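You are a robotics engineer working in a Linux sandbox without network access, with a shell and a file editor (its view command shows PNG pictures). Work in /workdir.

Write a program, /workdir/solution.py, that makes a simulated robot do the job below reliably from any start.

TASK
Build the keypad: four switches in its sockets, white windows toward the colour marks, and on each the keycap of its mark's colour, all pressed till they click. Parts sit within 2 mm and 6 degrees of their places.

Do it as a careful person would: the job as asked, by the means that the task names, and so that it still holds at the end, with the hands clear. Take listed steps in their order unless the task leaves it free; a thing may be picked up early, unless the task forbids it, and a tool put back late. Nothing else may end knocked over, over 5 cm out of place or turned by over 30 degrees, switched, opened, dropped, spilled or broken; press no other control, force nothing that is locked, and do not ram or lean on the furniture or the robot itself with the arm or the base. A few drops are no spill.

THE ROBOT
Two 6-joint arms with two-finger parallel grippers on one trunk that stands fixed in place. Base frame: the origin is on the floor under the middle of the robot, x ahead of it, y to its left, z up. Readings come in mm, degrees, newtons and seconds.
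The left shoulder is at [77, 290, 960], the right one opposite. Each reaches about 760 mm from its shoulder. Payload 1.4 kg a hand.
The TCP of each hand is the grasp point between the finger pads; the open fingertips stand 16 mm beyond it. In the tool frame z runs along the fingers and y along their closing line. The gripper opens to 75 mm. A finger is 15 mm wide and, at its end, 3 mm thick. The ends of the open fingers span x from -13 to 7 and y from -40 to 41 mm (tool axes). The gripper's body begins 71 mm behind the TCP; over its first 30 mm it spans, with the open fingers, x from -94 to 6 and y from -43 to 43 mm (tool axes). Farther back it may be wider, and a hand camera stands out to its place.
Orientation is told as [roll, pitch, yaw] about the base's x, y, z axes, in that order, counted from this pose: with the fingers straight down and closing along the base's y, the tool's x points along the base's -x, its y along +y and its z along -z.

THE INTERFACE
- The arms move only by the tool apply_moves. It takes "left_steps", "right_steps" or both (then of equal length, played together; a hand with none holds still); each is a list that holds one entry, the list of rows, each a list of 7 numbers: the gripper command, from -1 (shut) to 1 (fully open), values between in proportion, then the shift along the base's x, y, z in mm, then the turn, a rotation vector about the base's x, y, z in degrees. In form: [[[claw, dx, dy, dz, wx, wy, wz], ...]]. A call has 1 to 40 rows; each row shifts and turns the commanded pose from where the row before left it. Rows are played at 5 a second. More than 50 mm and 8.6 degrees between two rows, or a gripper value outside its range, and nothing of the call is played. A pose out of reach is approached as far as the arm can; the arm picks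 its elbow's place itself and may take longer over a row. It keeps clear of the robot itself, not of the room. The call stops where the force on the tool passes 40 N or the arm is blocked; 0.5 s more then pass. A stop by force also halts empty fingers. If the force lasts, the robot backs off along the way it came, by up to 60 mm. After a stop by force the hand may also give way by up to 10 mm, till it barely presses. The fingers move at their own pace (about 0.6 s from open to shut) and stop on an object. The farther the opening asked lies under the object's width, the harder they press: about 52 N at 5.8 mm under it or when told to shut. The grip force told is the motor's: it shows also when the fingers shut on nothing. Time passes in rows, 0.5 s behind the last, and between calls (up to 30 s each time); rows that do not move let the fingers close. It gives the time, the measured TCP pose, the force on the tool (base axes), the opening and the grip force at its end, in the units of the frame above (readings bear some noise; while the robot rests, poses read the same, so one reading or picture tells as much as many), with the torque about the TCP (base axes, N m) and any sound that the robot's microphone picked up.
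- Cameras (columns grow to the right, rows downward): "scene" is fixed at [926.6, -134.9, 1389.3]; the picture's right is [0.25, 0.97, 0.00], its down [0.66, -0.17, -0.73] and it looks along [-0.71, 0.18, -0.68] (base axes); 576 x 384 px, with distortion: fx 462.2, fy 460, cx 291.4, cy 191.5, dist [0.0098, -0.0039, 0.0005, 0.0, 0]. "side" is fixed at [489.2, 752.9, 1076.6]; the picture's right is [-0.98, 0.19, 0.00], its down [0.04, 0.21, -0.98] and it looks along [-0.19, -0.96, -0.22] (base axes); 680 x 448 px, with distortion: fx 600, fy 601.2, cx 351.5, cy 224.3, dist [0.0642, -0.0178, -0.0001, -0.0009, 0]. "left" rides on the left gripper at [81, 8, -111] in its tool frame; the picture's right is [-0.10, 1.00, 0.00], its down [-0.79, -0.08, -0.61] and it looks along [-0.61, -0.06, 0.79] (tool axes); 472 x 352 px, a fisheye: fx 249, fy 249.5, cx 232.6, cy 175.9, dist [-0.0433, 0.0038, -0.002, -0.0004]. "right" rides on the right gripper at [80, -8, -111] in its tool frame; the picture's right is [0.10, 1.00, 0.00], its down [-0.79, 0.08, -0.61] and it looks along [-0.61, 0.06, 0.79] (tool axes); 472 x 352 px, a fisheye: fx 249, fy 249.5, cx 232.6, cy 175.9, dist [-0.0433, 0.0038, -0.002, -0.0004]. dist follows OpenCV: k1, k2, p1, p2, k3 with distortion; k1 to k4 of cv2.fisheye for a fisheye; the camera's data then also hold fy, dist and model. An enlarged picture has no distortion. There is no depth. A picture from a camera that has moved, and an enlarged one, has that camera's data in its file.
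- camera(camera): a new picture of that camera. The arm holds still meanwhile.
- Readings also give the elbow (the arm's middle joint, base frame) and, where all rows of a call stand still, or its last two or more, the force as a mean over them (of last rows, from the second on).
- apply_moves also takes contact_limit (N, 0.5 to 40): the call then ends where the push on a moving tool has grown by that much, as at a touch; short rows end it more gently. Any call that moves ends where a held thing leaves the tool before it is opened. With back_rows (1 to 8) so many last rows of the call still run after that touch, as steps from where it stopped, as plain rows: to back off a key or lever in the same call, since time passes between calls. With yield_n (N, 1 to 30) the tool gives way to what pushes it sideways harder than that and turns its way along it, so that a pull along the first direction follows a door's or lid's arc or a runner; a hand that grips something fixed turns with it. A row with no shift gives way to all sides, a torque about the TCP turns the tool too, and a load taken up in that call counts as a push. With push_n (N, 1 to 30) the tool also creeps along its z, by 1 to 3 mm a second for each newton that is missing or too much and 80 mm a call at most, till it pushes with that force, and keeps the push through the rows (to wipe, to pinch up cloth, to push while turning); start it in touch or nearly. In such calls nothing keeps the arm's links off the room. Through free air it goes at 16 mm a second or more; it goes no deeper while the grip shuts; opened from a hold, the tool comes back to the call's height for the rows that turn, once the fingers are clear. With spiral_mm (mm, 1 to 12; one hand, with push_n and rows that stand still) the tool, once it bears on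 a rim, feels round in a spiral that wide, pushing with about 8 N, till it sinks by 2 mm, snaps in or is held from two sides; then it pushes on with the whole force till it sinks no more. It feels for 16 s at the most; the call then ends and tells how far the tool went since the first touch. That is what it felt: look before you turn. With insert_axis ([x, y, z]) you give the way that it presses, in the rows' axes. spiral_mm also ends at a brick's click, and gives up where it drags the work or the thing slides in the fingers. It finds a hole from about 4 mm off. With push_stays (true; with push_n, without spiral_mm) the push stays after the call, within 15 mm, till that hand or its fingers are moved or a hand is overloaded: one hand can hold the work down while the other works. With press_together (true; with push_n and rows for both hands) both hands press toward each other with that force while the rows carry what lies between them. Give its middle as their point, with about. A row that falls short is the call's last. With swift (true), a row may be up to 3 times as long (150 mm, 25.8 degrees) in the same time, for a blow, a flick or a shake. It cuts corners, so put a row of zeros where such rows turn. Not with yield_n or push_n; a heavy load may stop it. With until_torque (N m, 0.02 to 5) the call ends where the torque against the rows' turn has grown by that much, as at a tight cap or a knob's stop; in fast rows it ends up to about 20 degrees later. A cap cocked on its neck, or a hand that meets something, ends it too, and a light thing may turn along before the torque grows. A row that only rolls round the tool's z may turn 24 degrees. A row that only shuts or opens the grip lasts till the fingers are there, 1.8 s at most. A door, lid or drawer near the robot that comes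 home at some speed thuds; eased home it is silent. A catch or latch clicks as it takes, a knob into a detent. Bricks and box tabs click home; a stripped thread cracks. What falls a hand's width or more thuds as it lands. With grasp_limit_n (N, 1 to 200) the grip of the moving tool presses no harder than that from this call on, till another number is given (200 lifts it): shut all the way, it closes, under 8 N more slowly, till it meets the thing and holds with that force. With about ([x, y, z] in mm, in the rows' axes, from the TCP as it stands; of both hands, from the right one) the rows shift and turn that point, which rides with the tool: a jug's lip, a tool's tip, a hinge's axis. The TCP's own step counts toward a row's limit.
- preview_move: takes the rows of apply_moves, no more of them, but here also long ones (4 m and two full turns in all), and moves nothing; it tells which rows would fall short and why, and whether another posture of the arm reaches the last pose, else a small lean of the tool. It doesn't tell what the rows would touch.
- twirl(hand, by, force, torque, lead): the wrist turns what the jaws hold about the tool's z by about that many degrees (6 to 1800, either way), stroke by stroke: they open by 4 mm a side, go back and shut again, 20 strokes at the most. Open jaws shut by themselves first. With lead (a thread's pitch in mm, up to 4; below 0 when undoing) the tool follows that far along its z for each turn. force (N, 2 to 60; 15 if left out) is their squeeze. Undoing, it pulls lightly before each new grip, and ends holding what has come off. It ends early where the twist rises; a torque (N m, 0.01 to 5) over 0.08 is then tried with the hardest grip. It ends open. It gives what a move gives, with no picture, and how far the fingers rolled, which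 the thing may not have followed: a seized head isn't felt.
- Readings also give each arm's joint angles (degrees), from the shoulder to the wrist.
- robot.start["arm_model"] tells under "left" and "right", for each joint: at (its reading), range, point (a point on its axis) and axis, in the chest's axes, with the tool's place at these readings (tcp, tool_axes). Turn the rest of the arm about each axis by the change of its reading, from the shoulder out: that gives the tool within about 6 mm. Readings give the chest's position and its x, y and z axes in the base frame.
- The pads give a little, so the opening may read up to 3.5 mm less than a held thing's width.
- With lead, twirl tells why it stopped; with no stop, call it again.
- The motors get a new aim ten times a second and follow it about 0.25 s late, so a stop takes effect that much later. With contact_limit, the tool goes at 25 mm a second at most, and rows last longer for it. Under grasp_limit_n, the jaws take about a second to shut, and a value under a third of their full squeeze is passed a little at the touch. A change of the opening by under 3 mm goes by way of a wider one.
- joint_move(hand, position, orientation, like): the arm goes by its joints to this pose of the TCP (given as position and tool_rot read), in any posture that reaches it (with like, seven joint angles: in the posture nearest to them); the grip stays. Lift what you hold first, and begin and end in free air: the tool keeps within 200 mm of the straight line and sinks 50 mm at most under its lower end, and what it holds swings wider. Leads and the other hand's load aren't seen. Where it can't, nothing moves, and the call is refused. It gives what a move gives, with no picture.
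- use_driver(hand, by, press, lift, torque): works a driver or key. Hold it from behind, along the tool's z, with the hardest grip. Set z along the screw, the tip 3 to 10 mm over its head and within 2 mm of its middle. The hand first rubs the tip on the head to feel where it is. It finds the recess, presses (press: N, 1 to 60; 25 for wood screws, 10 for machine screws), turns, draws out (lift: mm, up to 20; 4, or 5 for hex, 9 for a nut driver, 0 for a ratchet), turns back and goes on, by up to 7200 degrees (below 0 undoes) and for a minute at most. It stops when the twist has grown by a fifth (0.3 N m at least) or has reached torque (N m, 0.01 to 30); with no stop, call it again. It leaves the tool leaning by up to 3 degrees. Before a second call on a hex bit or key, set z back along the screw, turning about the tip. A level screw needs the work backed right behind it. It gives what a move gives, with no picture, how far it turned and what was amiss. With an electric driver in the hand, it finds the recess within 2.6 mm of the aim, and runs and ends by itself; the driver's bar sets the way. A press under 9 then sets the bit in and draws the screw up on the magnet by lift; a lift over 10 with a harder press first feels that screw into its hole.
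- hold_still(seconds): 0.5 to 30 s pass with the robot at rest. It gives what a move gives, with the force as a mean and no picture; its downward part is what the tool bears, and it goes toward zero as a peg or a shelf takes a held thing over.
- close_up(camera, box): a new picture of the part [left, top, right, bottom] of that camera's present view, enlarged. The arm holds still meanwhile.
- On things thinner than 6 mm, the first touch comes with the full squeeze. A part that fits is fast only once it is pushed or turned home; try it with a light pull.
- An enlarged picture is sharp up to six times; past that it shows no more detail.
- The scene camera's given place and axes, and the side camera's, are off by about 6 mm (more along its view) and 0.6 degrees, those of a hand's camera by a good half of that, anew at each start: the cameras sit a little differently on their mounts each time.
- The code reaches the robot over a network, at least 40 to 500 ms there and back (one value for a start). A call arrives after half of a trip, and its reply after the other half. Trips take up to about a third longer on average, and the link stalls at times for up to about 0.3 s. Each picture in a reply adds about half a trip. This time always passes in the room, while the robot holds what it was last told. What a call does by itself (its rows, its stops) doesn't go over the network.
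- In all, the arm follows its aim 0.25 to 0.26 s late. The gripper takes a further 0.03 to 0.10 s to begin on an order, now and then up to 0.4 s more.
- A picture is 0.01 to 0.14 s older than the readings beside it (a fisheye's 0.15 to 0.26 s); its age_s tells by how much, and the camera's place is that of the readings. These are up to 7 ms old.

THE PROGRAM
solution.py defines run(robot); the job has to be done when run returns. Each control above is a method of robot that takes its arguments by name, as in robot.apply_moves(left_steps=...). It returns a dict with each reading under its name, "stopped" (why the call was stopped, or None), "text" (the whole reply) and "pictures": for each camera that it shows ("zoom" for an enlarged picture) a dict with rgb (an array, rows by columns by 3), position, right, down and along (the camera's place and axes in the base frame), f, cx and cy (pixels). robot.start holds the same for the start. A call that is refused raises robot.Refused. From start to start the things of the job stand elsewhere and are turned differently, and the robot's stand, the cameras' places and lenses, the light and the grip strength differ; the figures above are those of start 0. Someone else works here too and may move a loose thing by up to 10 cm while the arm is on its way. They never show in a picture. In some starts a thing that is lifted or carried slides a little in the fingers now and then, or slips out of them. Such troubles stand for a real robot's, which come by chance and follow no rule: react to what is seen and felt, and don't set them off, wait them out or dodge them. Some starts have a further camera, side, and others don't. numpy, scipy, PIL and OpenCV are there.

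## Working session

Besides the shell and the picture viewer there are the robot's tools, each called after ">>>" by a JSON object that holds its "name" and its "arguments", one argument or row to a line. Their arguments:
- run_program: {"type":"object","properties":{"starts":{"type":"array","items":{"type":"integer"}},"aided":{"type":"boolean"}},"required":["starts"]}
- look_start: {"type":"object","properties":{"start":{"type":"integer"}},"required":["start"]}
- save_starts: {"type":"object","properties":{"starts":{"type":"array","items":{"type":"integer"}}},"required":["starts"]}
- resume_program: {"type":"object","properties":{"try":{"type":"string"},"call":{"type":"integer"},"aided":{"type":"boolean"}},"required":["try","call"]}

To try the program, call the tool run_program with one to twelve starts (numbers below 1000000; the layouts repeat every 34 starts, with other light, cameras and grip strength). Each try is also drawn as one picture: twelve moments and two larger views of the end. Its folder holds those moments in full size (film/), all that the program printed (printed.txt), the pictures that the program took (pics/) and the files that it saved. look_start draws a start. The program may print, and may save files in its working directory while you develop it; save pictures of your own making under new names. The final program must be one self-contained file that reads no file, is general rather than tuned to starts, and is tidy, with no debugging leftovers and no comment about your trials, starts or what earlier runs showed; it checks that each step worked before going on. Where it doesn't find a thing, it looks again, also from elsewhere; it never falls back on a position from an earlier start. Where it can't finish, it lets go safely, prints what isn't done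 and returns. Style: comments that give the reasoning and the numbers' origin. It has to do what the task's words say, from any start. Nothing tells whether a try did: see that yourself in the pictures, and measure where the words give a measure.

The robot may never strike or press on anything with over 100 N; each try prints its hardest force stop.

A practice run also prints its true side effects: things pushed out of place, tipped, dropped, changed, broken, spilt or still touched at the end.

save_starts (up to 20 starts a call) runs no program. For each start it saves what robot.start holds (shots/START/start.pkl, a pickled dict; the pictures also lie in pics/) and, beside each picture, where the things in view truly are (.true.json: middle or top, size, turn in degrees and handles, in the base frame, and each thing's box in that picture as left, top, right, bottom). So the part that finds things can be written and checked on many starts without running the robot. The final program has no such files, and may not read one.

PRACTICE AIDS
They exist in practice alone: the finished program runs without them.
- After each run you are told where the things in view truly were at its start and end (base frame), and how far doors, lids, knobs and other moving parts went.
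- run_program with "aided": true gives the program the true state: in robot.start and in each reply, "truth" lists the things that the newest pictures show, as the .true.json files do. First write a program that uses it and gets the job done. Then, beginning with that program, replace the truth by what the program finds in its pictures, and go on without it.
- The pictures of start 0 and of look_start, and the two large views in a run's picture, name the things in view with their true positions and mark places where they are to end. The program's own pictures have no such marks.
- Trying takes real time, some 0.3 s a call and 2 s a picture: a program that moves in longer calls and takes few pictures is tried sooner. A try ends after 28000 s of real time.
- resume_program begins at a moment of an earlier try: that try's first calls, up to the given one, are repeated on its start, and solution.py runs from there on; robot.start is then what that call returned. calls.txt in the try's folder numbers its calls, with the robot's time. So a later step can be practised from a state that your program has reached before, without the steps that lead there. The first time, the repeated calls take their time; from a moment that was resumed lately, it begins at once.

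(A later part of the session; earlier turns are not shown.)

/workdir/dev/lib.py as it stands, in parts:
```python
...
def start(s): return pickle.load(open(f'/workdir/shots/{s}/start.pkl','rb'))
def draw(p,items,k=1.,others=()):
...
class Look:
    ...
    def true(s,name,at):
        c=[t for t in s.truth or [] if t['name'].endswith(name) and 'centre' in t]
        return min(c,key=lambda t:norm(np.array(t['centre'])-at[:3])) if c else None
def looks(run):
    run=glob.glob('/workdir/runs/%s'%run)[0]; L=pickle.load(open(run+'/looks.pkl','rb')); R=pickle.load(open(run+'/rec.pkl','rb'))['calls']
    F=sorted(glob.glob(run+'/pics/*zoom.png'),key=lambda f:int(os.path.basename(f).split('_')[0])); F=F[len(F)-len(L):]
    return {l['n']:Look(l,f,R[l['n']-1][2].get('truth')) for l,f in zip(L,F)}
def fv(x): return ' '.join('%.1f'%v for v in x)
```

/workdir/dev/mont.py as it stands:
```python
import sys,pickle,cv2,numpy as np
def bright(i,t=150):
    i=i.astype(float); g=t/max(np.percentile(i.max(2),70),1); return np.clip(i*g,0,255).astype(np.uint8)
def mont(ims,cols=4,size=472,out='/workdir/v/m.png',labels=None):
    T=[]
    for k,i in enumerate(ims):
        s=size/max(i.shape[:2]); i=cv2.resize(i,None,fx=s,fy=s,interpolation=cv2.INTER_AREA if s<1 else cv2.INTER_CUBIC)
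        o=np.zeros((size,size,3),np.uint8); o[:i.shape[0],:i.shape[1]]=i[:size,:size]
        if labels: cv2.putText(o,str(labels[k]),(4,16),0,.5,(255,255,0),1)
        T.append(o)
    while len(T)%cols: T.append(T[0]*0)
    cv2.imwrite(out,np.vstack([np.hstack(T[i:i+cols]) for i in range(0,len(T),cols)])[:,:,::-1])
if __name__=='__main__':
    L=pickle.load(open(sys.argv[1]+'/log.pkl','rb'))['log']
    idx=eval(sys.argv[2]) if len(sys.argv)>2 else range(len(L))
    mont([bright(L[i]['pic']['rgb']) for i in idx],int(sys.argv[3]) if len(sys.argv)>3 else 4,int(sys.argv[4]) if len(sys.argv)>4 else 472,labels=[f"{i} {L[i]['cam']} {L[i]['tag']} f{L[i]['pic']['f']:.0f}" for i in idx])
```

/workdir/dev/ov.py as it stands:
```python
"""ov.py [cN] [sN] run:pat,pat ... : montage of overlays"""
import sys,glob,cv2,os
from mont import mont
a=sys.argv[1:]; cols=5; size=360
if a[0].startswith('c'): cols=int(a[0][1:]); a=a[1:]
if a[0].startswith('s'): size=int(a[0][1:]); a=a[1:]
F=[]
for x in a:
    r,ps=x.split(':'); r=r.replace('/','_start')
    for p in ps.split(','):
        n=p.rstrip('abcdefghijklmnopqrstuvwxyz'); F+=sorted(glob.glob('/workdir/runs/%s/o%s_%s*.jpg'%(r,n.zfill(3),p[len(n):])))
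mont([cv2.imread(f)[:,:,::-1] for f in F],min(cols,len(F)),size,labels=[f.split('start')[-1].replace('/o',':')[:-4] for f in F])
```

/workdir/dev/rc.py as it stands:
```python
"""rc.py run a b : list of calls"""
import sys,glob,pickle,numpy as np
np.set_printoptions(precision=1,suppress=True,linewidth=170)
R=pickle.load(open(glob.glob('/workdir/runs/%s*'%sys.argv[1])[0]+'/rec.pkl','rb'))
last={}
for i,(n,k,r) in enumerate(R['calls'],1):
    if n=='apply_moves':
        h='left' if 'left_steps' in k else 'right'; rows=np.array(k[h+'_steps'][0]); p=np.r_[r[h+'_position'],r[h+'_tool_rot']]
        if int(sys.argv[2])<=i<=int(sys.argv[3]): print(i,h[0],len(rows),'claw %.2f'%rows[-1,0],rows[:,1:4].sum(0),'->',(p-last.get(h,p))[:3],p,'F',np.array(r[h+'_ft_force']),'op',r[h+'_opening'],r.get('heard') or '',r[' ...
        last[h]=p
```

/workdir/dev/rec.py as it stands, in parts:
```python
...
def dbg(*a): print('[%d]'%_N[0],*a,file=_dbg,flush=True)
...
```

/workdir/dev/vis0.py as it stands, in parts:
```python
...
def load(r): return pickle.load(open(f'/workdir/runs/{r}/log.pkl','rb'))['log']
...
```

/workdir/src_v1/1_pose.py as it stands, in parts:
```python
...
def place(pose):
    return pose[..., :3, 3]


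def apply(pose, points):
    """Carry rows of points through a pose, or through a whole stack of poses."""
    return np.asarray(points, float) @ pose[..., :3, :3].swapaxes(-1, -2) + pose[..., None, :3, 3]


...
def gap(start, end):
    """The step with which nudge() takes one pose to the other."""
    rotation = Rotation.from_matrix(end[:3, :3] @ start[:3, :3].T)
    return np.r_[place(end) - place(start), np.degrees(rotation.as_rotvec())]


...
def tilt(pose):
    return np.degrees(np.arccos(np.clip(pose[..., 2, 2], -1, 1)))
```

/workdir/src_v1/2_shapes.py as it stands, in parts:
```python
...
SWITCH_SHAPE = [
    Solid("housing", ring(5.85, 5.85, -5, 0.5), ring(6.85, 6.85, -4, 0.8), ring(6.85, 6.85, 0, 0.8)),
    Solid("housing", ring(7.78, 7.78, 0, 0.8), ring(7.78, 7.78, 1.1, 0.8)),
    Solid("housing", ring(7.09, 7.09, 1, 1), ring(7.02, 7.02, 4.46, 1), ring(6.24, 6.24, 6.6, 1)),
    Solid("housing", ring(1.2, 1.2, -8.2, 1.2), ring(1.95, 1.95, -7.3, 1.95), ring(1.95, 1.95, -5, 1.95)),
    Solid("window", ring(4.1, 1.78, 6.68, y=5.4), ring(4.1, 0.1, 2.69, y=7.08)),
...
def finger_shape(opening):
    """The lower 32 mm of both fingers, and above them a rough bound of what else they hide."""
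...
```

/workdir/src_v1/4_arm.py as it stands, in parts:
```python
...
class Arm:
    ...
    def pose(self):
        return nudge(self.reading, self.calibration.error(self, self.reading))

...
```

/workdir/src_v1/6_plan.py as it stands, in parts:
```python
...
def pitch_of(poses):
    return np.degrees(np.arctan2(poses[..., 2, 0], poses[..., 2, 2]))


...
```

```bash
cd /workdir/dev; grep -l spiral *.py; grep -n spiral e*.py | head; python3 ov.py c4 s440 016/4:175,184h,196h,202h,123h 016/3:100h,109h,153h; awk -F'[][]' '$2>=380 && $2<=530' ../runs/016_start4/dbg.txt | cut -c1-120 | grep -v ' part '
```

```text
[390]  grip 14.6
[392]  held 0.48 0.1 -0.0 0.5 3.7 -1.0 -3.9 | at  F-2
[395] case right 0.90 -0.4 -1.5 -1.4 -0.2 -0.1 -0.3
[395]  held 0.61 -0.0 -0.0 -0.0 0.7 0.5 0.3 | at 2.1 -0.8 27.3 0.4 0.5 0.8 F0
[397]  held 0.62 0.0 0.1 0.0 0.3 -0.4 -0.0 | at -0.3 1.4 15.8 0.5 -0.3 0.7 F0
[399]  held 0.62 -0.0 -0.0 -0.0 0.3 0.9 -0.2 | at -0.3 -0.2 9.8 0.7 0.9 0.2 F2
[401]  held 0.65 0.0 -0.0 0.0 -0.1 -0.0 0.3 | at 1.6 -1.0 3.9 -0.4 -0.1 -0.0 F7
[404]  held 0.67 0.0 0.0 0.0 -0.0 0.0 -0.0 | at 1.5 -0.8 3.9 -0.6 -0.3 -0.1 F6
[407]  held 0.58 0.0 0.0 -0.1 0.2 0.4 -0.4 | at 1.5 0.3 3.9 0.3 0.1 -0.2 F7
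[410]  held 0.56 0.1 0.0 -0.0 -0.1 -0.3 0.3 | at 1.7 0.0 3.8 -0.0 -0.2 -0.1 F8
[413]  held 0.55 -0.0 -0.0 -0.0 0.2 0.2 -0.1 | at 0.6 0.9 4.0 -0.1 -0.1 -0.0 F6
[416]  held 0.53 0.0 0.1 0.0 0.3 0.0 -0.0 | at 1.6 0.2 3.9 0.1 -0.0 0.2 F6
[419]  held 0.54 -0.0 -0.0 -0.0 -0.4 -0.4 0.0 | at -0.1 1.4 4.4 -0.2 -0.4 0.0 F5
[420] SETBACK the switch does not go in 0.32
[421]  grip 14.3
[424]  held 0.73 0.0 0.0 -0.1 -0.5 -0.9 0.1 | at  F1
[434] STEP switch (461 60 754.7 h-16 t0) right pitch 25>25 key1 (515 17 764.1 h68 t0) cost 5.6 t922
[446]  grip 14.3
[448]  held 0.71 0.8 -0.1 1.2 -4.5 -0.6 1.9 | at  F-2
[451] case right 0.92 2.3 1.6 1.6 0.1 -0.1 -0.2
[451]  held 0.67 0.1 -0.0 -0.3 -0.1 0.6 0.3 | at -1.8 0.8 25.0 -0.0 0.7 0.6 F0
[453]  held 0.67 0.1 0.1 0.1 0.1 -0.5 -0.1 | at 0.7 -0.8 16.1 0.0 -0.1 0.6 F1
[455]  held 0.63 -0.0 -0.0 0.0 -0.0 0.1 0.0 | at 0.1 -0.4 7.7 0.1 -0.1 0.2 F1
[457]  held 0.62 0.0 0.0 -0.0 0.1 0.0 0.0 | at 0.4 -0.6 4.1 -0.1 -0.5 -0.3 F5
[460]  held 0.65 -0.0 0.0 -0.0 0.2 -0.2 -0.1 | at -0.4 -0.6 4.0 0.3 -0.2 -0.4 F5
[463]  held 0.63 -0.0 -0.0 -0.0 -0.2 -0.1 -0.1 | at -0.3 0.1 4.0 -0.0 -0.2 -0.4 F5
[466]  held 0.64 0.0 -0.0 -0.0 -0.1 0.1 0.1 | at 0.5 -0.1 4.1 -0.1 0.3 -0.0 F5
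[469]  held 0.66 0.0 0.0 0.0 0.0 -0.1 -0.0 | at 0.3 0.7 3.9 -0.5 -0.2 0.1 F6
[472]  held 0.63 -0.0 -0.0 -0.0 0.1 0.1 -0.0 | at 0.7 0.7 4.0 0.0 0.3 0.1 F4
[475]  held 0.64 0.0 0.0 0.0 -0.1 -0.1 0.0 | at 0.6 0.7 3.9 -0.1 0.1 0.0 F7
[476] SETBACK the switch does not go in 0.64
[477]  grip 14.3
[480]  held 0.77 -0.1 0.0 -0.1 -0.3 0.6 -0.0 | at  F1
[490] STEP switch (461 62 755.2 h-15 t1) right pitch 26>25 key1 (517 19 765.6 h68 t0) cost 8.5 t1027
[499]  grip 14.6
[501]  held 0.75 -0.1 -0.0 0.7 -3.4 -0.2 1.2 | at  F-1
[501] SETBACK the switch has shifted in the fingers too far to be seated 0.75
[502]  grip 14.6
[505]  held 0.86 -0.0 -0.1 -0.0 -0.2 0.5 0.1 | at  F1
[515] STEP switch (461 61 755.4 h0 t0) right pitch 25>25 key1 (517 19 765.6 h68 t0) cost 8.2 t1070
[524]  grip 14.6
[526]  held 0.80 0.4 -0.0 0.4 1.0 -0.8 -0.7 | at  F-2
[529] case right 0.87 0.1 0.0 0.6 0.0 -0.0 -0.1
[529]  held 0.66 0.1 -0.0 0.0 -0.1 0.8 0.1 | at 0.3 0.2 24.9 0.1 0.7 0.2 F2
```

View /workdir/v/m.png

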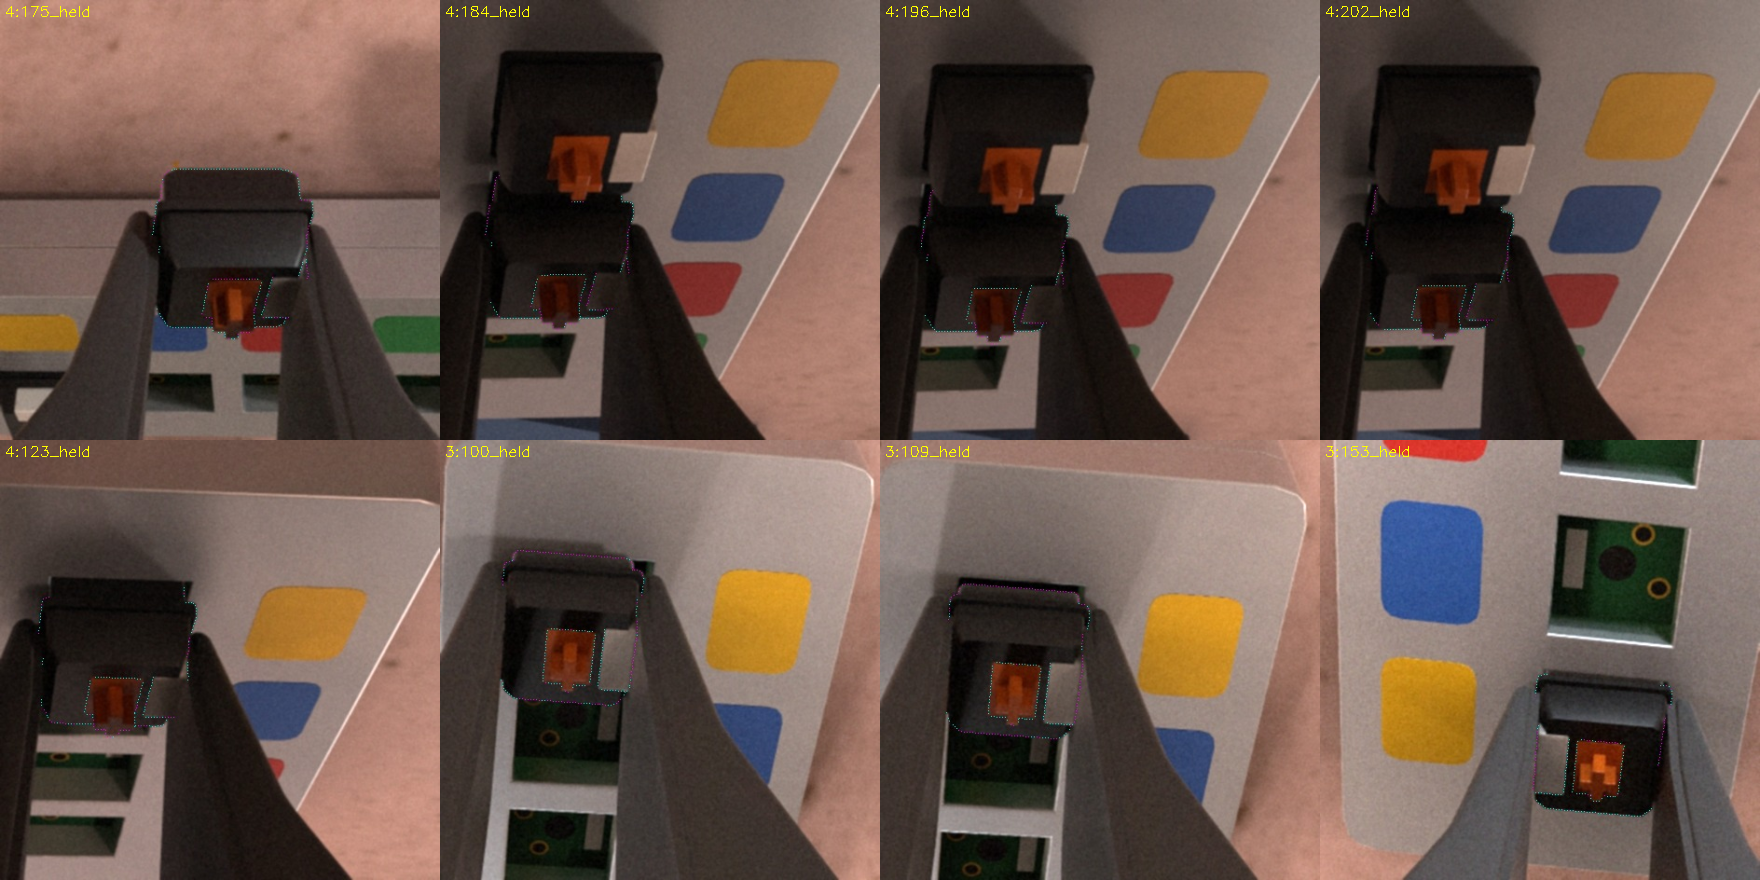

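```bash
cd /workdir/dev; cat > t.py <<'E'
from lib import *
L=looks('016_start4')
for n in (123,182,184,187,190,193,196,199,202,401,413,419,457,463,472):
    l=L[n]; 
    t=l.true('switch',place(l.pose@l.hold)+[0,0,0]); c=[t for t in l.truth if 'case' in t['name'] or 'keypad' in t['name']]
    if n==123: print(l.truth)
    print(n,[(t['centre'],t['yaw'],t['tilt']) for t in l.truth if t['name'].endswith('switch') and t['centre'][2]>770],[(c['centre'],c['yaw']) for c in c])
E
python3 t.py
```

```text
[{'name': 'keypad case', 'centre': [488.0, 37.0, 759.0], 'size': [100.0, 48.0, 18.0], 'yaw': -111.0, 'tilt': 0, 'foot_top_z': [750.0, 768.0]}, {'name': 'key switch', 'centre': [485.0, 8.0, 772.0], 'size': [16.0, 16.0, 18.0], 'yaw': -111.0, 'tilt': 0, 'foot_top_z': [763.0, 781.0]}, {'name': 'key switch', 'centre': [579.0, 186.0, 759.0], 'size': [16.0, 16.0, 18.0], 'yaw': 110.0, 'tilt': 0, 'foot_top_z': [750.0, 768.0]}, {'name': 'key switch', 'centre': [563.0, 1.0, 759.0], 'size': [16.0, 16.0, 18.0], 'yaw': 10.0, 'tilt': 0, 'foot_top_z': [750.0, 768.0]}, {'name': 'key switch', 'centre': [605.0, 154.0, 759.0], 'size': [16.0, 16.0, 18.0], 'yaw': 152.0, 'tilt': 0, 'foot_top_z': [750.0, 768.0]}, {'name': 'green keycap', 'centre': [536.0, 205.0, 755.0], 'size': [18.0, 18.0, 9.0], 'yaw': -35.0, 'tilt': 0, 'foot_top_z': [750.0, 759.0]}, {'name': 'red keycap', 'centre': [438.0, 209.0, 755.0], 'size': [18.0, 18.0, 9.0], 'yaw': 146.0, 'tilt': 0, 'foot_top_z': [750.0, 759.0]}, {'name': 'blue keycap', 'centre': [650.0, 104.0, 755.0], 'size': [18.0, 18.0, 9.0], 'yaw': -24.0, 'tilt': 0, 'foot_top_z': [750.0, 759.0]}, {'name': 'yellow keycap', 'centre': [419.0, 271.0, 755.0], 'size': [18.0, 18.0, 9.0], 'yaw': 76.0, 'tilt': 0, 'foot_top_z': [750.0, 759.0]}, {'name': 'switch holder', 'centre':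 [536.0, 105.0, 754.0], 'size': [140.0, 28.0, 8.0], 'yaw': -45.0, 'tilt': 0, 'foot_top_z': [750.0, 758.0]}, {'name': 'parts tray', 'centre': [684.0, 182.0, 758.0], 'size': [110.0, 80.0, 16.0], 'yaw': -45.0, 'tilt': 0, 'foot_top_z': [750.0, 766.0]}, {'name': 'antistatic brush', 'centre': [581.0, 265.0, 758.0], 'size': [138.0, 14.0, 17.0], 'yaw': -37.0, 'tilt': 0, 'foot_top_z': [750.0, 767.0]}, {'name': 'red circuit board', 'centre': [520.0, 350.0, 753.0], 'size': [64.0, 42.0, 6.0], 'yaw': -45.0, 'tilt': 0, 'foot_top_z': [750.0, 756.0]}, {'name': 'heat key', 'centre': [722.0, 250.0, 770.0], 'handles': [[722.0, 250.0, 771.0]], 'moves': 'slides', 'axis': [0.0, 0.0, -1.0], 'now': -0.0, 'shut_open': [0.0, 2.0]}, {'name': 'pair of tweezers', 'centre': [269.0, 625.0, 755.0], 'size': [114.0, 3.0, 10.0], 'yaw': -89.0, 'tilt': 0, 'foot_top_z': [750.0, 760.0]}, {'name': 'tweezer leg', 'centre': [275.0, 613.0, 755.0], 'moves': 'turns', 'axis': [0.0, 0.0, 1.0], 'pivot': [271.0, 568.0, 755.0], 'now': -0.0, 'shut_open': [0.0, 4.0]}]
123 [([485.0, 8.0, 772.0], -111.0, 0)] [([488.0, 37.0, 759.0], -111.0)]
182 [([492.0, 26.0, 776.0], -110.0, 1)] [([489.0, 37.0, 759.0], -111.0)]
184 [([492.0, 26.0, 773.0], -110.0, 0)] [([489.0, 37.0, 759.0], -111.0)]
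187 [([492.0, 26.0, 773.0], -110.0, 0)] [([489.0, 37.0, 759.0], -111.0)]
190 [([492.0, 25.0, 773.0], -111.0, 0)] [([489.0, 37.0, 759.0], -111.0)]
193 [([492.0, 26.0, 773.0], -111.0, 1)] [([489.0, 37.0, 759.0], -111.0)]
196 [([492.0, 26.0, 773.0], -111.0, 1)] [([489.0, 37.0, 759.0], -111.0)]
199 [([492.0, 25.0, 773.0], -110.0, 1)] [([489.0, 37.0, 759.0], -111.0)]
202 [([492.0, 25.0, 773.0], -110.0, 0)] [([489.0, 37.0, 759.0], -111.0)]
401 [([493.0, 26.0, 773.0], -111.0, 0)] [([489.0, 37.0, 759.0], -111.0)]
413 [([491.0, 26.0, 773.0], -111.0, 0)] [([489.0, 37.0, 759.0], -111.0)]
419 [([491.0, 25.0, 774.0], -111.0, 0)] [([489.0, 37.0, 759.0], -111.0)]
457 [([493.0, 26.0, 773.0], -111.0, 1)] [([489.0, 37.0, 759.0], -111.0)]
463 [([492.0, 25.0, 773.0], -111.0, 0)] [([489.0, 37.0, 759.0], -111.0)]
472 [([492.0, 26.0, 773.0], -111.0, 0)] [([489.0, 37.0, 759.0], -111.0)]
```

```bash
cd /workdir/dev; cat > t.py <<'E'
import glob,re,numpy as np
for d in sorted(glob.glob('/workdir/runs/01[56]*')):
    T=open(d+'/dbg.txt').read().splitlines(); cur=None; out=[]
    for l in T:
        if ' STEP ' in l:
            cur=None
            if 'STEP switch' in l and ' table ' not in l: cur=[d[-9:].split('start')[-1]+':'+l.split(']')[0][1:],re.search(r'pitch \S+>(\S+)',l)[1],re.search(r'key\d',l)[0]]; out.append(cur)
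        elif cur and ' held ' in l and re.search(r'at \S+ \S+ \S+ \S+',l):
            v=l.split('| at ')[1].split()
            if float(v[2])<6 and len(cur)<7: cur.append('(%s %s z%s r%s %s)'%(v[0],v[1],v[2],v[5],v[6]))
        elif cur and ' seat ' in l and 'open' in l: cur.append('open z'+l.split()[7] if len(l.split())>7 else 'open?')
        elif cur and 'HEARD' in l: cur.append('H')
    for c in out:
        if len(c)>3: print(' '.join(c))
E
python3 t.py
```

```text
1:99 0 key1 (-0.1 -0.2 z1.9 r-0.1 F17) open z1.4 H
1:130 20 key0 (0.6 -0.1 z1.1 r0.0 F16) open z1.7 H
1:161 25 key2 (-0.4 0.3 z3.0 r0.1 F26) open z1.3 H
1:291 1 key3 (0.1 -0.2 z2.6 r0.2 F11) open z1.3 H
9:59 15 key3 (-0.3 1.2 z5.7 r-0.0 F-1) (-0.9 0.3 z2.2 r-0.6 F2) open z1.1 H
9:91 20 key2 (0.1 -0.2 z2.2 r0.2 F6) open z1.4 H
9:154 25 key0 (0.6 -0.3 z3.0 r0.4 F7) open z1.9 H
9:211 25 key1 (0.7 -0.5 z3.0 r0.4 F8) open z1.3 H
0:69 20 key0 (-1.0 -0.2 z3.6 r0.0 F7) open z2.4 H
0:101 25 key1 (-0.2 0.0 z3.2 r-0.6 F7) open z1.9 H
0:188 -0 key2 (0.3 -0.3 z2.3 r0.1 F7) open z1.6 H
0:272 4 key3 (0.3 -1.5 z4.2 r-0.1 F7) (0.1 -0.2 z2.7 r-0.1 F5) open z1.6 H
17:63 35 key3 (-3.3 3.0 z4.8 r0.1 F9) (0.6 0.3 z2.6 r0.1 F5) open z2.1 H
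17:471 40 key2 (-4.8 0.9 z4.4 r0.9 F4) (-0.9 0.9 z4.0 r0.1 F6) (0.2 0.8 z4.0 r0.2 F5) (-0.4 0.9 z3.9 r0.0 F6)
17:532 45 key1 (-0.6 0.4 z3.3 r0.6 F7) open z1.3 H
2:58 5 key3 (0.1 -0.1 z2.9 r-0.1 F5) open z1.1 H
2:110 5 key2 (0.4 -0.0 z2.0 r-0.0 F5) open z1.1 H
2:253 10 key1 (0.0 -0.4 z3.6 r0.3 F5) open z1.0 H
3:75 -0 key0 (-0.4 -2.0 z4.0 r-0.0 F7) (1.3 -0.7 z3.7 r-0.0 F8) (0.8 -0.4 z4.0 r0.1 F6) (0.6 -0.2 z4.1 r0.1 F6)
3:133 0 key0 (-0.1 0.1 z2.2 r-0.0 F4) open z2.7 H
3:164 5 key1 (-0.1 -1.6 z4.1 r-0.6 F5) (-0.1 0.3 z2.2 r-0.0 F3) open z1.2 H
3:199 25 key3 (-0.3 0.2 z3.7 r-0.0 F7) (-0.4 0.3 z3.7 r-0.0 F7) (-0.4 0.3 z3.8 r0.0 F6) (-0.3 0.2 z3.6 r0.0 F7) open z1.0 H
3:268 0 key2 (0.2 -0.2 z1.2 r0.2 F5) open z1.5 H
4:103 25 key0 (-0.1 -0.4 z3.0 r-0.1 F4) open z1.6 H
4:162 25 key1 (0.2 0.1 z4.1 r0.0 F7) (0.5 -0.1 z4.1 r0.0 F6) (0.0 0.1 z4.0 r-0.1 F6) (0.4 0.4 z4.2 r-0.1 F4)
4:243 30 key2 (0.5 -0.4 z2.3 r-0.1 F3) open z1.2 H
4:301 35 key3 (0.8 -0.3 z2.0 r0.4 F5) open z1.3 H
4:379 40 key1 (1.6 -1.0 z3.9 r-0.0 F7) (1.5 -0.8 z3.9 r-0.1 F6) (1.5 0.3 z3.9 r-0.2 F7) (1.7 0.0 z3.8 r-0.1 F8)
4:434 25 key1 (0.4 -0.6 z4.1 r-0.3 F5) (-0.4 -0.6 z4.0 r-0.4 F5) (-0.3 0.1 z4.0 r-0.4 F5) (0.5 -0.1 z4.1 r-0.0 F5)
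4:515 25 key1 (0.5 0.2 z2.7 r-0.2 F5) open z1.3 H
5:63 0 key3 (-0.3 -0.3 z3.2 r0.1 F5) open z3.1 H
5:94 10 key2 (-0.2 0.3 z1.8 r-0.1 F5) open z1.4 H
5:125 15 key0 (-0.3 0.1 z3.3 r0.1 F8) open z1.3 H
5:213 10 key1 (0.2 0.1 z2.1 r0.1 F4) open z1.4 H
6:77 10 key0 (-0.1 -0.4 z2.6 r0.1 F5) open z2.1 H
6:112 15 key1 (-0.3 -0.3 z2.3 r0.0 F5) open z1.6 H
6:359 20 key2 (-0.3 0.1 z3.1 r-0.4 F6) open z1.4 H
6:418 25 key3 (-0.6 -1.0 z5.7 r0.2 F-0) (1.0 -1.8 z4.5 r0.1 F7) (0.6 -1.5 z4.4 r-0.0 F4) (0.3 0.3 z3.4 r-0.1 F4) open z1.4 H
7:65 -0 key0 (0.3 -0.1 z2.1 r0.5 F9) open z3.0 H
7:99 0 key1 (-2.0 0.5 z4.1 r0.0 F8) (0.0 -0.3 z2.9 r0.2 F8) open z2.8 H
7:134 -0 key2 (0.9 -0.2 z3.8 r-0.3 F10) (0.1 -0.3 z4.0 r-0.2 F14) (0.5 0.5 z3.8 r-0.2 F15) (1.3 -0.0 z3.8 r0.3 F11)
7:196 -0 key3 (0.2 -0.2 z3.1 r-0.4 F10) open z3.0 H
7:231 0 key2 (1.7 -0.7 z3.7 r0.5 F9) (-0.2 -0.4 z2.5 r0.5 F6) open z1.1 H
```

```bash
cd /workdir/dev; awk -F'[][]' '$2>=134 && $2<=165' ../runs/016_start7/dbg.txt | cut -c1-110 | grep -v ' part '; python3 rc.py 016_start4 181 189; cat > x1.py <<'E'
import numpy as np
def run(robot):
    h='right' if robot.start['right_opening']<20 else 'left'
    def show(tag,r):
        t=robot.close_up(camera=h,box=[160,150,300,290]).get('truth') or []
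        print(tag,r[h+'_position'],r[h+'_ft_force'],r[h+'_opening'],r.get('heard'),r['stopped'],round(r['clock'],1),[(x['centre'],x['yaw'],x['tilt']) for x in t if 'case' in x['name'] or x['name']=='key switch' and x['centre'][2]>769.5])
    show('start',robot.start)
    r=robot.apply_moves(**{h+'_steps':[[[-1,0,0,0,0,0,0]]*3]},push_n=8,spiral_mm=3,insert_axis=[0,0,-1])
    print(r['text'][:420]); show('spiral',r)
E
cp x1.py ../solution.py
```

```text
[134]  seat switch clicked 1.00 -0.6 -0.1 1.4 -0.8 -0.0 -0.1
[134] SEATED switch Fmax 9
[134] STEP switch (520 83 751.5 h-118 t1) left pitch -0>-0 key2 (321 48 764.4 h-138 t0) cost 1.0 t241
[146]  grip 14.7
[148]  held 0.89 0.8 0.0 0.9 -4.6 -0.4 0.0 | at  F1
[151] case left 0.90 0.1 1.0 0.0 0.6 0.4 -0.2
[151]  held 0.93 0.0 0.0 0.1 0.1 0.1 -0.1 | at 1.4 0.2 26.5 1.0 -0.1 0.1 F2
[153]  held 0.85 -0.1 0.0 -0.0 0.2 0.1 -0.2 | at -2.1 -0.6 14.5 0.6 0.1 0.2 F1
[156]  held 0.85 0.0 -0.0 0.1 -0.5 -0.0 0.1 | at -2.1 0.1 15.5 -0.5 0.1 0.2 F0
[159]  held 0.86 0.0 -0.0 0.1 0.0 -0.2 -0.1 | at 0.9 -0.8 15.1 -0.1 -0.2 0.1 F-2
[161]  held 0.84 -0.1 -0.0 -0.0 -0.1 0.3 0.0 | at 0.8 0.3 10.3 0.1 0.1 0.1 F0
[163]  held 0.88 0.0 0.0 0.0 0.1 -0.2 0.0 | at 0.9 -0.2 3.8 0.2 0.2 -0.3 F10
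181 r 5 claw -1.00 [ 0.5  0.4 -5.3] -> [ 0.9  1.3 -6.5] [496.6  19.  786.7   8.2 -22.2  66.5] F [-0.8 -0.1  0.5] op 14.3  
183 r 6 claw -1.00 [-0.4 -0.1 -8.1] -> [-1.2 -0.6 -4.2] [495.4  18.4 782.5   8.3 -22.6  66.5] F [2.5 0.5 7. ] op 14.3  
185 r 4 claw -1.00 [ 0.   0.  15.1] -> [0.2 0.5 8.6] [495.6  18.9 791.1   8.5 -22.4  66.4] F [ 2.4  0.6 -1.2] op 14.3  
186 r 9 claw -1.00 [ -0.2  -0.  -15.1] -> [ 0.7 -0.5 -8.3] [496.3  18.4 782.8   8.4 -22.6  66.4] F [3.4 2.2 6.4] op 14.3  
188 r 4 claw -1.00 [ 0.   0.  15.1] -> [-0.4  0.1 10.5] [495.9  18.5 793.3   8.4 -22.6  66.4] F [10.9  7.  -1.1] op 14.3  
189 r 9 claw -1.00 [ -0.3  -0.1 -15.1] -> [ -0.7   0.1 -10.9] [495.2  18.6 782.4   8.4 -22.6  66.4] F [5.4 3.1 6.1] op 14.3  
```

>>> {"name": "resume_program", "arguments": {
  "try": "016_start4",
  "call": 184,
  "aided": true
}}

```text
start 4: the program ran to its end; ended at 426 s after 3 calls; force stops 0; side effects: kp case is still touched; kp switch1 is still touched; picture: runs/017_start4/film.png
truly, at the start (base frame, mm): keypad case middle [488.0, 37.0, 759.0], turned -111.0 degrees; key switch middle [409.0, 120.0, 759.0], turned -91.0 degrees; key switch middle [579.0, 186.0, 759.0], turned 110.0 degrees; key switch middle [563.0, 1.0, 759.0], turned 10.0 degrees; key switch middle [605.0, 154.0, 759.0], turned 152.0 degrees; green keycap middle [536.0, 205.0, 755.0], turned -35.0 degrees; red keycap middle [438.0, 209.0, 755.0], turned 146.0 degrees; blue keycap middle [650.0, 104.0, 755.0], turned -24.0 degrees; yellow keycap middle [419.0, 271.0, 755.0], turned 76.0 degrees; red circuit board middle [520.0, 350.0, 753.0], turned -45.0 degrees; switch holder middle [536.0, 105.0, 754.0], turned -45.0 degrees; antistatic brush middle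 [581.0, 265.0, 758.0], turned -37.0 degrees
truly, at the end (base frame, mm): keypad case middle [489.0, 37.0, 759.0], turned -111.0 degrees; key switch middle [485.0, 8.0, 769.0], turned -111.0 degrees; key switch middle [492.0, 26.0, 773.0], turned -110.0 degrees; key switch middle [563.0, 1.0, 759.0], turned 10.0 degrees; key switch middle [605.0, 154.0, 759.0], turned 152.0 degrees; green keycap middle [536.0, 205.0, 755.0], turned -35.0 degrees; red keycap middle [438.0, 209.0, 755.0], turned 146.0 degrees; blue keycap middle [650.0, 104.0, 755.0], turned -24.0 degrees; yellow keycap middle [419.0, 271.0, 755.0], turned 76.0 degrees; switch holder middle [536.0, 105.0, 754.0], turned -45.0 degrees; parts tray middle [684.0, 182.0, 758.0], turned -45.0 degrees; antistatic brush middle [581.0, 265.0, 758.0], turned -37.0 degrees; heat key middle [722.0, 250.0, 770.0], slid to -0.0 (shut 0.0, open 2.0); red circuit board middle [520.0, 350.0, 753.0], turned -45.0 degrees; pair of tweezers middle [269.0, 625.0, 755.0], turned -89.0 degrees; tweezer leg middle [275.0, 613.0, 755.0], turned to -0.0 degrees (shut 0.0, open 4.0)
truly, parts that move: heat key slides from 0 (shut) to 2 (open) mm: -0 at the start, -0 to -0 on the way, -0 at the end; top pedestal drawer slides from 0 (shut) to 455 (open) mm: 0 at the start, 0 to 0 on the way, 0 at the end; tweezer leg turns from 0 (shut) to 4 (open) degrees: -0 at the start, -0 to -0 on the way, -0 at the end; test key slides from 0 (shut) to 2 (open) mm: -0 at the start, -0 to -0 on the way, -0 at the end; swivel cap turns from 0 (shut) to 360 (open) degrees: -0 at the start, -0 to -0 on the way, -0 at the end
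start [495.6, 18.7, 782.4] [3.4, 2.0, 5.3] 14.3 None None 406.9 [([489.0, 37.0, 759.0], -111.0, 0), ([492.0, 26.0, 773.0], -110.0, 0)]
clock: 425.1
left_position: [273.5, 320.4, 976.9]
left_tool_rot: [-2.0, 5.4, -5.9]
left_ft_force: [1.9, 0.0, 0.1]
left_mean force: [-0.03, -0.1, 0.07]
left_ft_torque: [0.01, 0.01, 0.03]
left_opening: 22.6
left_gripper_force: 0.1
left_joint angles: [-4.2, 2.0, 0.0, 104.5, 79.2, 88.9, -10.0]
left_elbow: [88.9, 302.0, 1224.0]
right_position: [493.3, 19.5, 780.3]
right_tool_rot: [7.6, -25.8, 67.5]
right_ft_force: [3.6, 0
spiral [493.3, 19.5, 780.3] [3.6, 0.5, 10.4] 14.3 None None 425.1 [([489.0, 37.0, 759.0], -111.0, 0), ([492.0, 26.0, 773.0], -110.0, 3)]
```

```bash
cd /workdir/dev; ls ../runs/017_start4 ../runs/017_start4/film ../runs/017_start4/pics; cat > t.py <<'E'
from lib import *
L=looks('016_start4')
for n in (114,123,175,184,254,262,392,401,448,457,526,533):
    if n not in L: print(n,'-'); continue
    l=L[n]; H=inv(l.hold); F=finger_shape(l.opening)
    print(n,'open',l.opening,'hand in part',fv(gap(np.eye(4),H)),'lowest',[ '%.1f'%apply(H,s.points)[:,2].min() for s in F if s.colour=='finger'])
ims=[]
for n in (114,175,448,526):
    l=L[n]; p=l.pic; p.image=p.image**.6; fi=p.fingers; im=draw(p,[(SWITCH_SHAPE,l.pose@l.hold)],2); ims.append(im)
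mont(ims,2,800)
E
python3 t.py
```

```text
../runs/017_start4:
calls.txt
film
film.png
pics
printed.txt
solution.py

../runs/017_start4/film:
00_0s.png
01_25s.png
02_47s.png
03_75s.png
04_97s.png
05_124s.png
06_152s.png
07_199s.png
08_242s.png
09_306s.png
10_363s.png
11_426s.png

../runs/017_start4/pics:
222_zoom.json
222_zoom.png
223_zoom.json
223_zoom.png
226_zoom.json
226_zoom.png
114 open 14.6 hand in part 4.1 -0.0 1.1 0.0 -25.4 -0.0 lowest ['-0.9', '-0.7', '-0.9', '-0.7']
123 open 14.6 hand in part 4.6 0.0 0.7 2.7 -25.0 -0.5 lowest ['-0.9', '-0.8', '-1.8', '-1.5']
175 open 14.3 hand in part 4.4 0.0 0.1 0.0 -24.8 0.0 lowest ['-1.9', '-1.7', '-1.9', '-1.7']
184 open 14.3 hand in part 4.8 0.2 -0.5 5.5 -24.9 -0.6 lowest ['-1.7', '-1.6', '-3.4', '-3.1']
254 open 14.6 hand in part 4.1 -0.0 1.2 -0.0 -29.7 -0.0 lowest ['-1.2', '-1.0', '-1.2', '-1.0']
262 -
392 open 14.6 hand in part 3.5 -0.0 1.5 -0.0 -39.5 -0.0 lowest ['-1.8', '-1.5', '-1.8', '-1.5']
401 open 14.3 hand in part 3.8 0.1 1.1 -6.0 -39.5 2.0 lowest ['-3.2', '-2.8', '-1.3', '-1.1']
448 open 14.3 hand in part 5.4 -0.0 0.7 0.0 -25.2 -0.0 lowest ['-1.3', '-1.1', '-1.3', '-1.1']
457 open 14.3 hand in part 5.0 0.1 -0.7 4.9 -24.8 -1.1 lowest ['-1.9', '-1.8', '-3.5', '-3.2']
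526 open 14.6 hand in part 5.0 -0.0 0.6 0.0 -25.0 -0.0 lowest ['-1.4', '-1.2', '-1.4', '-1.2']
533 open 14.6 hand in part 4.8 -0.0 0.1 -1.6 -25.6 0.1 lowest ['-2.2', '-2.0', '-1.7', '-1.5']
```

View /workdir/v/m.png

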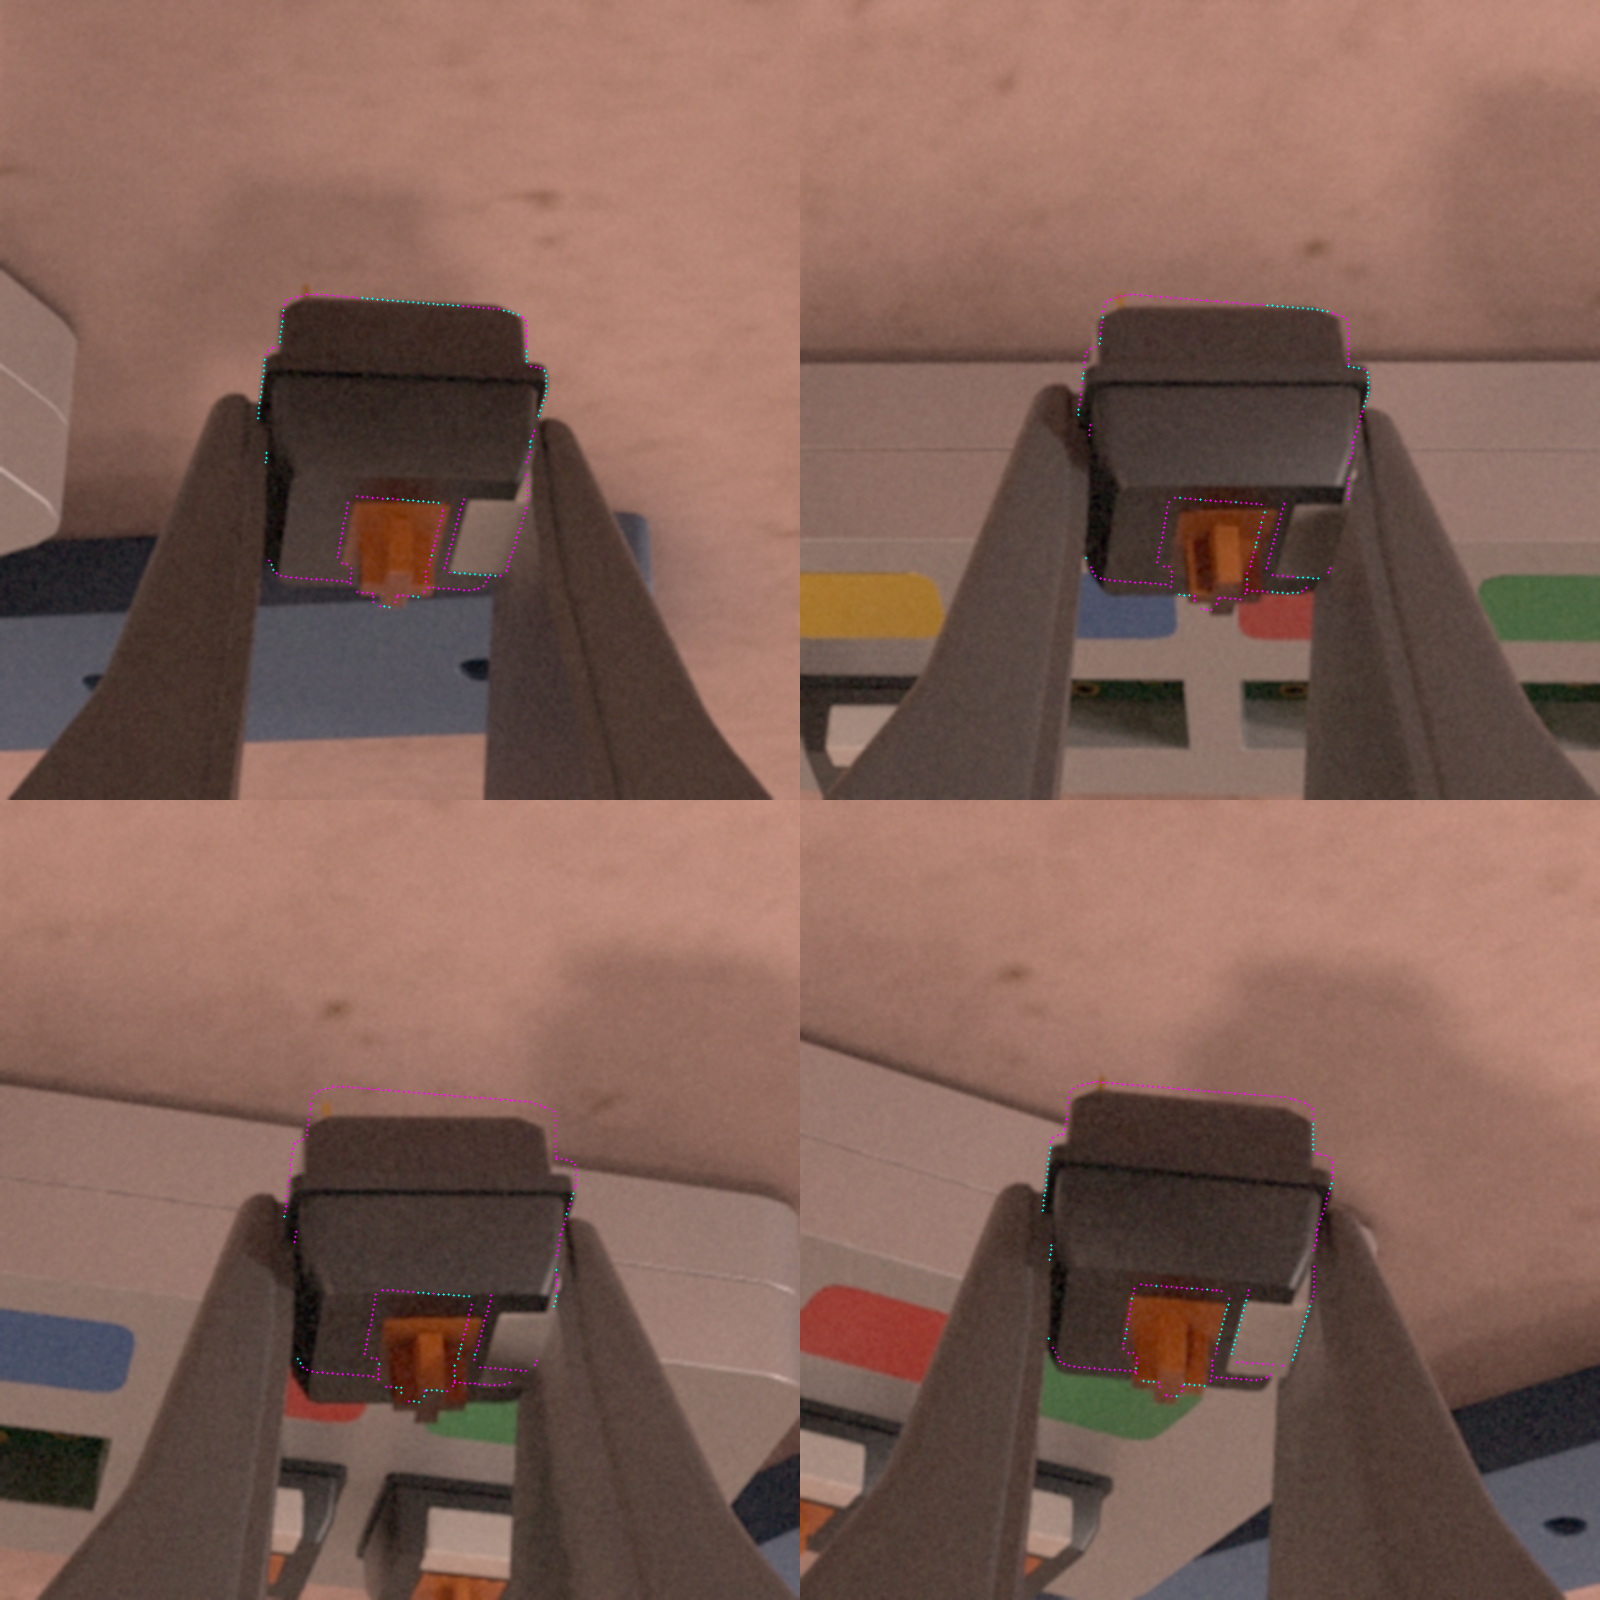

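```bash
cd /workdir/dev; grep -n "grasp_limit" e*.py xlib*.py | cut -c1-170 | head; grep -n -i "tips\b\|TIPS" e[5-9].py xlib*.py | cut -c1-160 | head -8; cat > t.py <<'E'
from lib import *
rows=[]
for d in sorted(glob.glob('/workdir/runs/01[56]*')):
    r=os.path.basename(d); L=looks(r); ks=list(L); 
    for a,b,c in zip(ks,ks[1:],ks[2:]):
        if L[a].hold is None and L[b].hold is not None and L[c].hold is not None and L[b].part[0]=='switch' and tilt(L[b].part[1])<10:
            o=[]
            for l in (L[b],L[c]):
                H=inv(l.hold); o.append(min(apply(H,s.points)[:,2].min() for s in finger_shape(l.opening) if s.colour=='finger'))
            rows.append((pitch_of(H),L[b].opening,o[0],o[1],np.degrees(np.arcsin(H[2,1])),r[9:]+':%d'%b))
rows.sort()
A=np.array([r[:5] for r in rows])
for lo,hi in ((-30,7),(7,22),(22,50)):
    B=A[(A[:,0]>=lo)&(A[:,0]<hi)]; print(lo,hi,len(B),'\n prior',fv(np.sort(B[:,2])),'\n fitted',fv(np.sort(B[:,3])),'\n |roll|',fv(np.sort(abs(B[:,4]))))
E
python3 t.py
```

```text
e2.py:21:    x.rows(h,[[-1,0,0,0,0,0,0]]*6,grasp_limit_n=25); x.show(h,'grip'); print(x.r['text']); x.at(h,tip(),40,'grip')
-30 7 24 
 prior -3.4 -3.0 -2.8 -2.8 -2.5 -2.4 -2.4 -2.3 -2.1 -2.1 -2.1 -2.1 -1.9 -1.7 -1.7 -1.6 -1.6 -1.5 -1.5 -1.4 -1.3 -1.3 -1.1 -0.9 
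 fitted -4.1 -3.8 -3.7 -3.3 -3.3 -3.0 -2.8 -2.8 -2.7 -2.7 -2.5 -2.5 -2.5 -2.2 -2.0 -1.9 -1.8 -1.7 -1.6 -1.6 -1.5 -1.4 -1.1 -0.8 
 |roll| 0.1 0.2 0.3 0.3 0.5 0.6 0.6 0.7 1.0 1.2 1.3 1.3 1.5 1.5 1.7 1.8 1.9 2.0 2.1 3.8 4.0 4.5 4.6 6.5
7 22 13 
 prior -2.7 -2.4 -2.4 -2.3 -2.2 -2.0 -1.9 -1.8 -1.7 -1.6 -1.4 -1.2 -0.9 
 fitted -3.6 -3.1 -2.9 -2.8 -2.8 -2.7 -2.2 -2.1 -2.0 -2.0 -2.0 -1.5 -1.0 
 |roll| 0.1 0.2 0.9 0.9 0.9 0.9 1.0 1.1 1.9 2.0 2.3 2.4 3.8
22 50 26 
 prior -3.6 -3.6 -3.0 -2.9 -2.8 -2.8 -2.5 -2.2 -2.1 -1.9 -1.9 -1.9 -1.8 -1.7 -1.6 -1.4 -1.3 -1.3 -1.3 -1.2 -1.2 -1.0 -0.9 -0.9 -0.8 -0.6 
 fitted -5.2 -5.1 -4.0 -3.7 -3.5 -3.5 -3.4 -3.3 -3.2 -3.1 -2.8 -2.7 -2.6 -2.6 -2.4 -2.3 -2.3 -2.2 -2.2 -2.1 -1.7 -1.4 -1.4 -1.3 -1.3 -0.8 
 |roll| 0.2 0.2 0.4 0.6 1.0 1.0 1.0 1.1 1.3 1.4 1.5 1.5 1.9 2.0 2.1 2.4 2.5 3.0 3.2 3.3 3.6 3.9 4.9 5.2 5.3 9.6
```

```bash
cd /workdir/dev; head -3 e[5-9].py | cut -c1-200; cat > t.py <<'E'
import glob,pickle,numpy as np
np.set_printoptions(precision=2,suppress=True,linewidth=170)
D=[]
for d in sorted(glob.glob('/workdir/runs/01[56]*')):
    R=pickle.load(open(d+'/rec.pkl','rb')); last={}; prev={}
    for n,k,r in R['calls']:
        if n!='apply_moves': continue
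        h='left' if 'left_steps' in k else 'right'; rows=np.array(k[h+'_steps'][0]); p=np.array(r[h+'_position']); c=rows[:,1:4].sum(0); w=rows[:,4:].sum(0)
        u=p[:2]-[77,290 if h=='left' else -290]; u/=np.linalg.norm(u); B=np.array([[u[0],u[1],0],[-u[1],u[0],0],[0,0,1]])
        if h in last and c[2]<-4 and np.linalg.norm(c[:2])<4 and np.linalg.norm(w)<1.5 and abs(rows[:,3]).max()<=3.01 and abs((p-last[h])[2]-c[2])<3:
            D.append(np.r_[B@c,B@(p-last[h]),prev[h]])
        if h in last and np.abs(c).max()>0: prev[h]=c[2]
        prev.setdefault(h,0); last[h]=p
D=np.array(D); print(len(D))
for nm,S in (('after down',D[D[:,6]<0]),('after up',D[D[:,6]>0])):
  for i,a in enumerate(('radial','tangential')):
    print(nm,a,len(S),'gain %.2f'%np.polyfit(S[:,i],S[:,3+i],1)[0],'off %.2f'%np.polyfit(S[:,i],S[:,3+i],1)[1],'resid %.2f'%np.std(S[:,3+i]-S[:,i]),end=' | ')
    for lo,hi in ((0,.3),(.3,.7),(.7,1.3),(1.3,4)):
        m=(abs(S[:,i])>=lo)&(abs(S[:,i])<hi); y=S[m,3+i]*np.sign(S[m,i]); print('%.1f:%.2f±%.2f(%d)'%(abs(S[m,i]).mean(),y.mean(),y.std(),m.sum()),end=' ')
    print()
E
python3 t.py
```

```text
==> e5.py <==
def main(robot):
    x=XP(robot,'left'); a=x.a; key=1
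    t=min([t for t in truth(robot,'key switch') if x.options(t,key)],key=lambda t:x.options(t,key)[0]); o=x.options(t,key)[0]; dbg(t,o)

==> e6.py <==
def main(robot):
    cal=Calibration(); a=Arm(robot,'left',cal); Arm(robot,'right',cal).park()
    for base in (shift(520,45,800)@turn(z=-80)@turn(y=-20),shift(420,50,800)@turn(z=-10)):

==> e7.py <==
def main(robot):
    x=XP(robot,'left'); a=x.a; key=1
    t=min([t for t in truth(robot,'key switch') if x.options(t,key)],key=lambda t:x.options(t,key)[0]); o=x.options(t,key)[0]; dbg(o)

==> e8.py <==
def main(robot):
    cal=Calibration(); a=Arm(robot,'left',cal); Arm(robot,'right',cal).park(); rng=np.random.default_rng(0); np.set_printoptions(precision=1)
    for base in (shift(520,45,800)@turn(z=-80)@turn(y=-20),shift(420,50,800)@turn(z=-10),shift(535,-70,800)@turn(z=-30)@turn(y=-32)):

==> e9.py <==
def stroke(x,held,key,e,to,gain,off=(0,0)):
    a=x.a; d=np.r_[-gain*(e[:2]-off),to-e[2],-.7*e[3:]]; P=a.pose@held[1]; R=x.case[:3,:3]
    a.play([a.reading_for(nudge(P,np.r_[R@d[:3],R@d[3:]])@inv(held[1]))],trim=1,stride=3,rest=3); return x.state(held,key,'s')
525
after down radial 461 gain 1.11 off 0.05 resid 0.71 | 0.1:0.20±0.66(161) 0.5:0.62±0.72(141) 0.9:1.09±0.81(97) 1.9:2.03±0.89(62) 
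after down tangential 461 gain 1.00 off -0.01 resid 0.64 | 0.1:0.20±0.62(130) 0.5:0.50±0.54(139) 0.9:0.94±0.70(112) 1.9:1.94±0.97(80) 
after up radial 64 gain 1.28 off -0.10 resid 0.72 | 0.2:0.03±0.59(23) 0.5:0.64±0.64(19) 1.0:1.47±0.94(11) 1.7:2.10±0.89(11) 
after up tangential 64 gain 0.92 off 0.03 resid 0.74 | 0.1:0.24±0.55(13) 0.5:0.59±0.75(20) 1.0:1.07±0.78(19) 2.0:1.53±1.03(12) 
```

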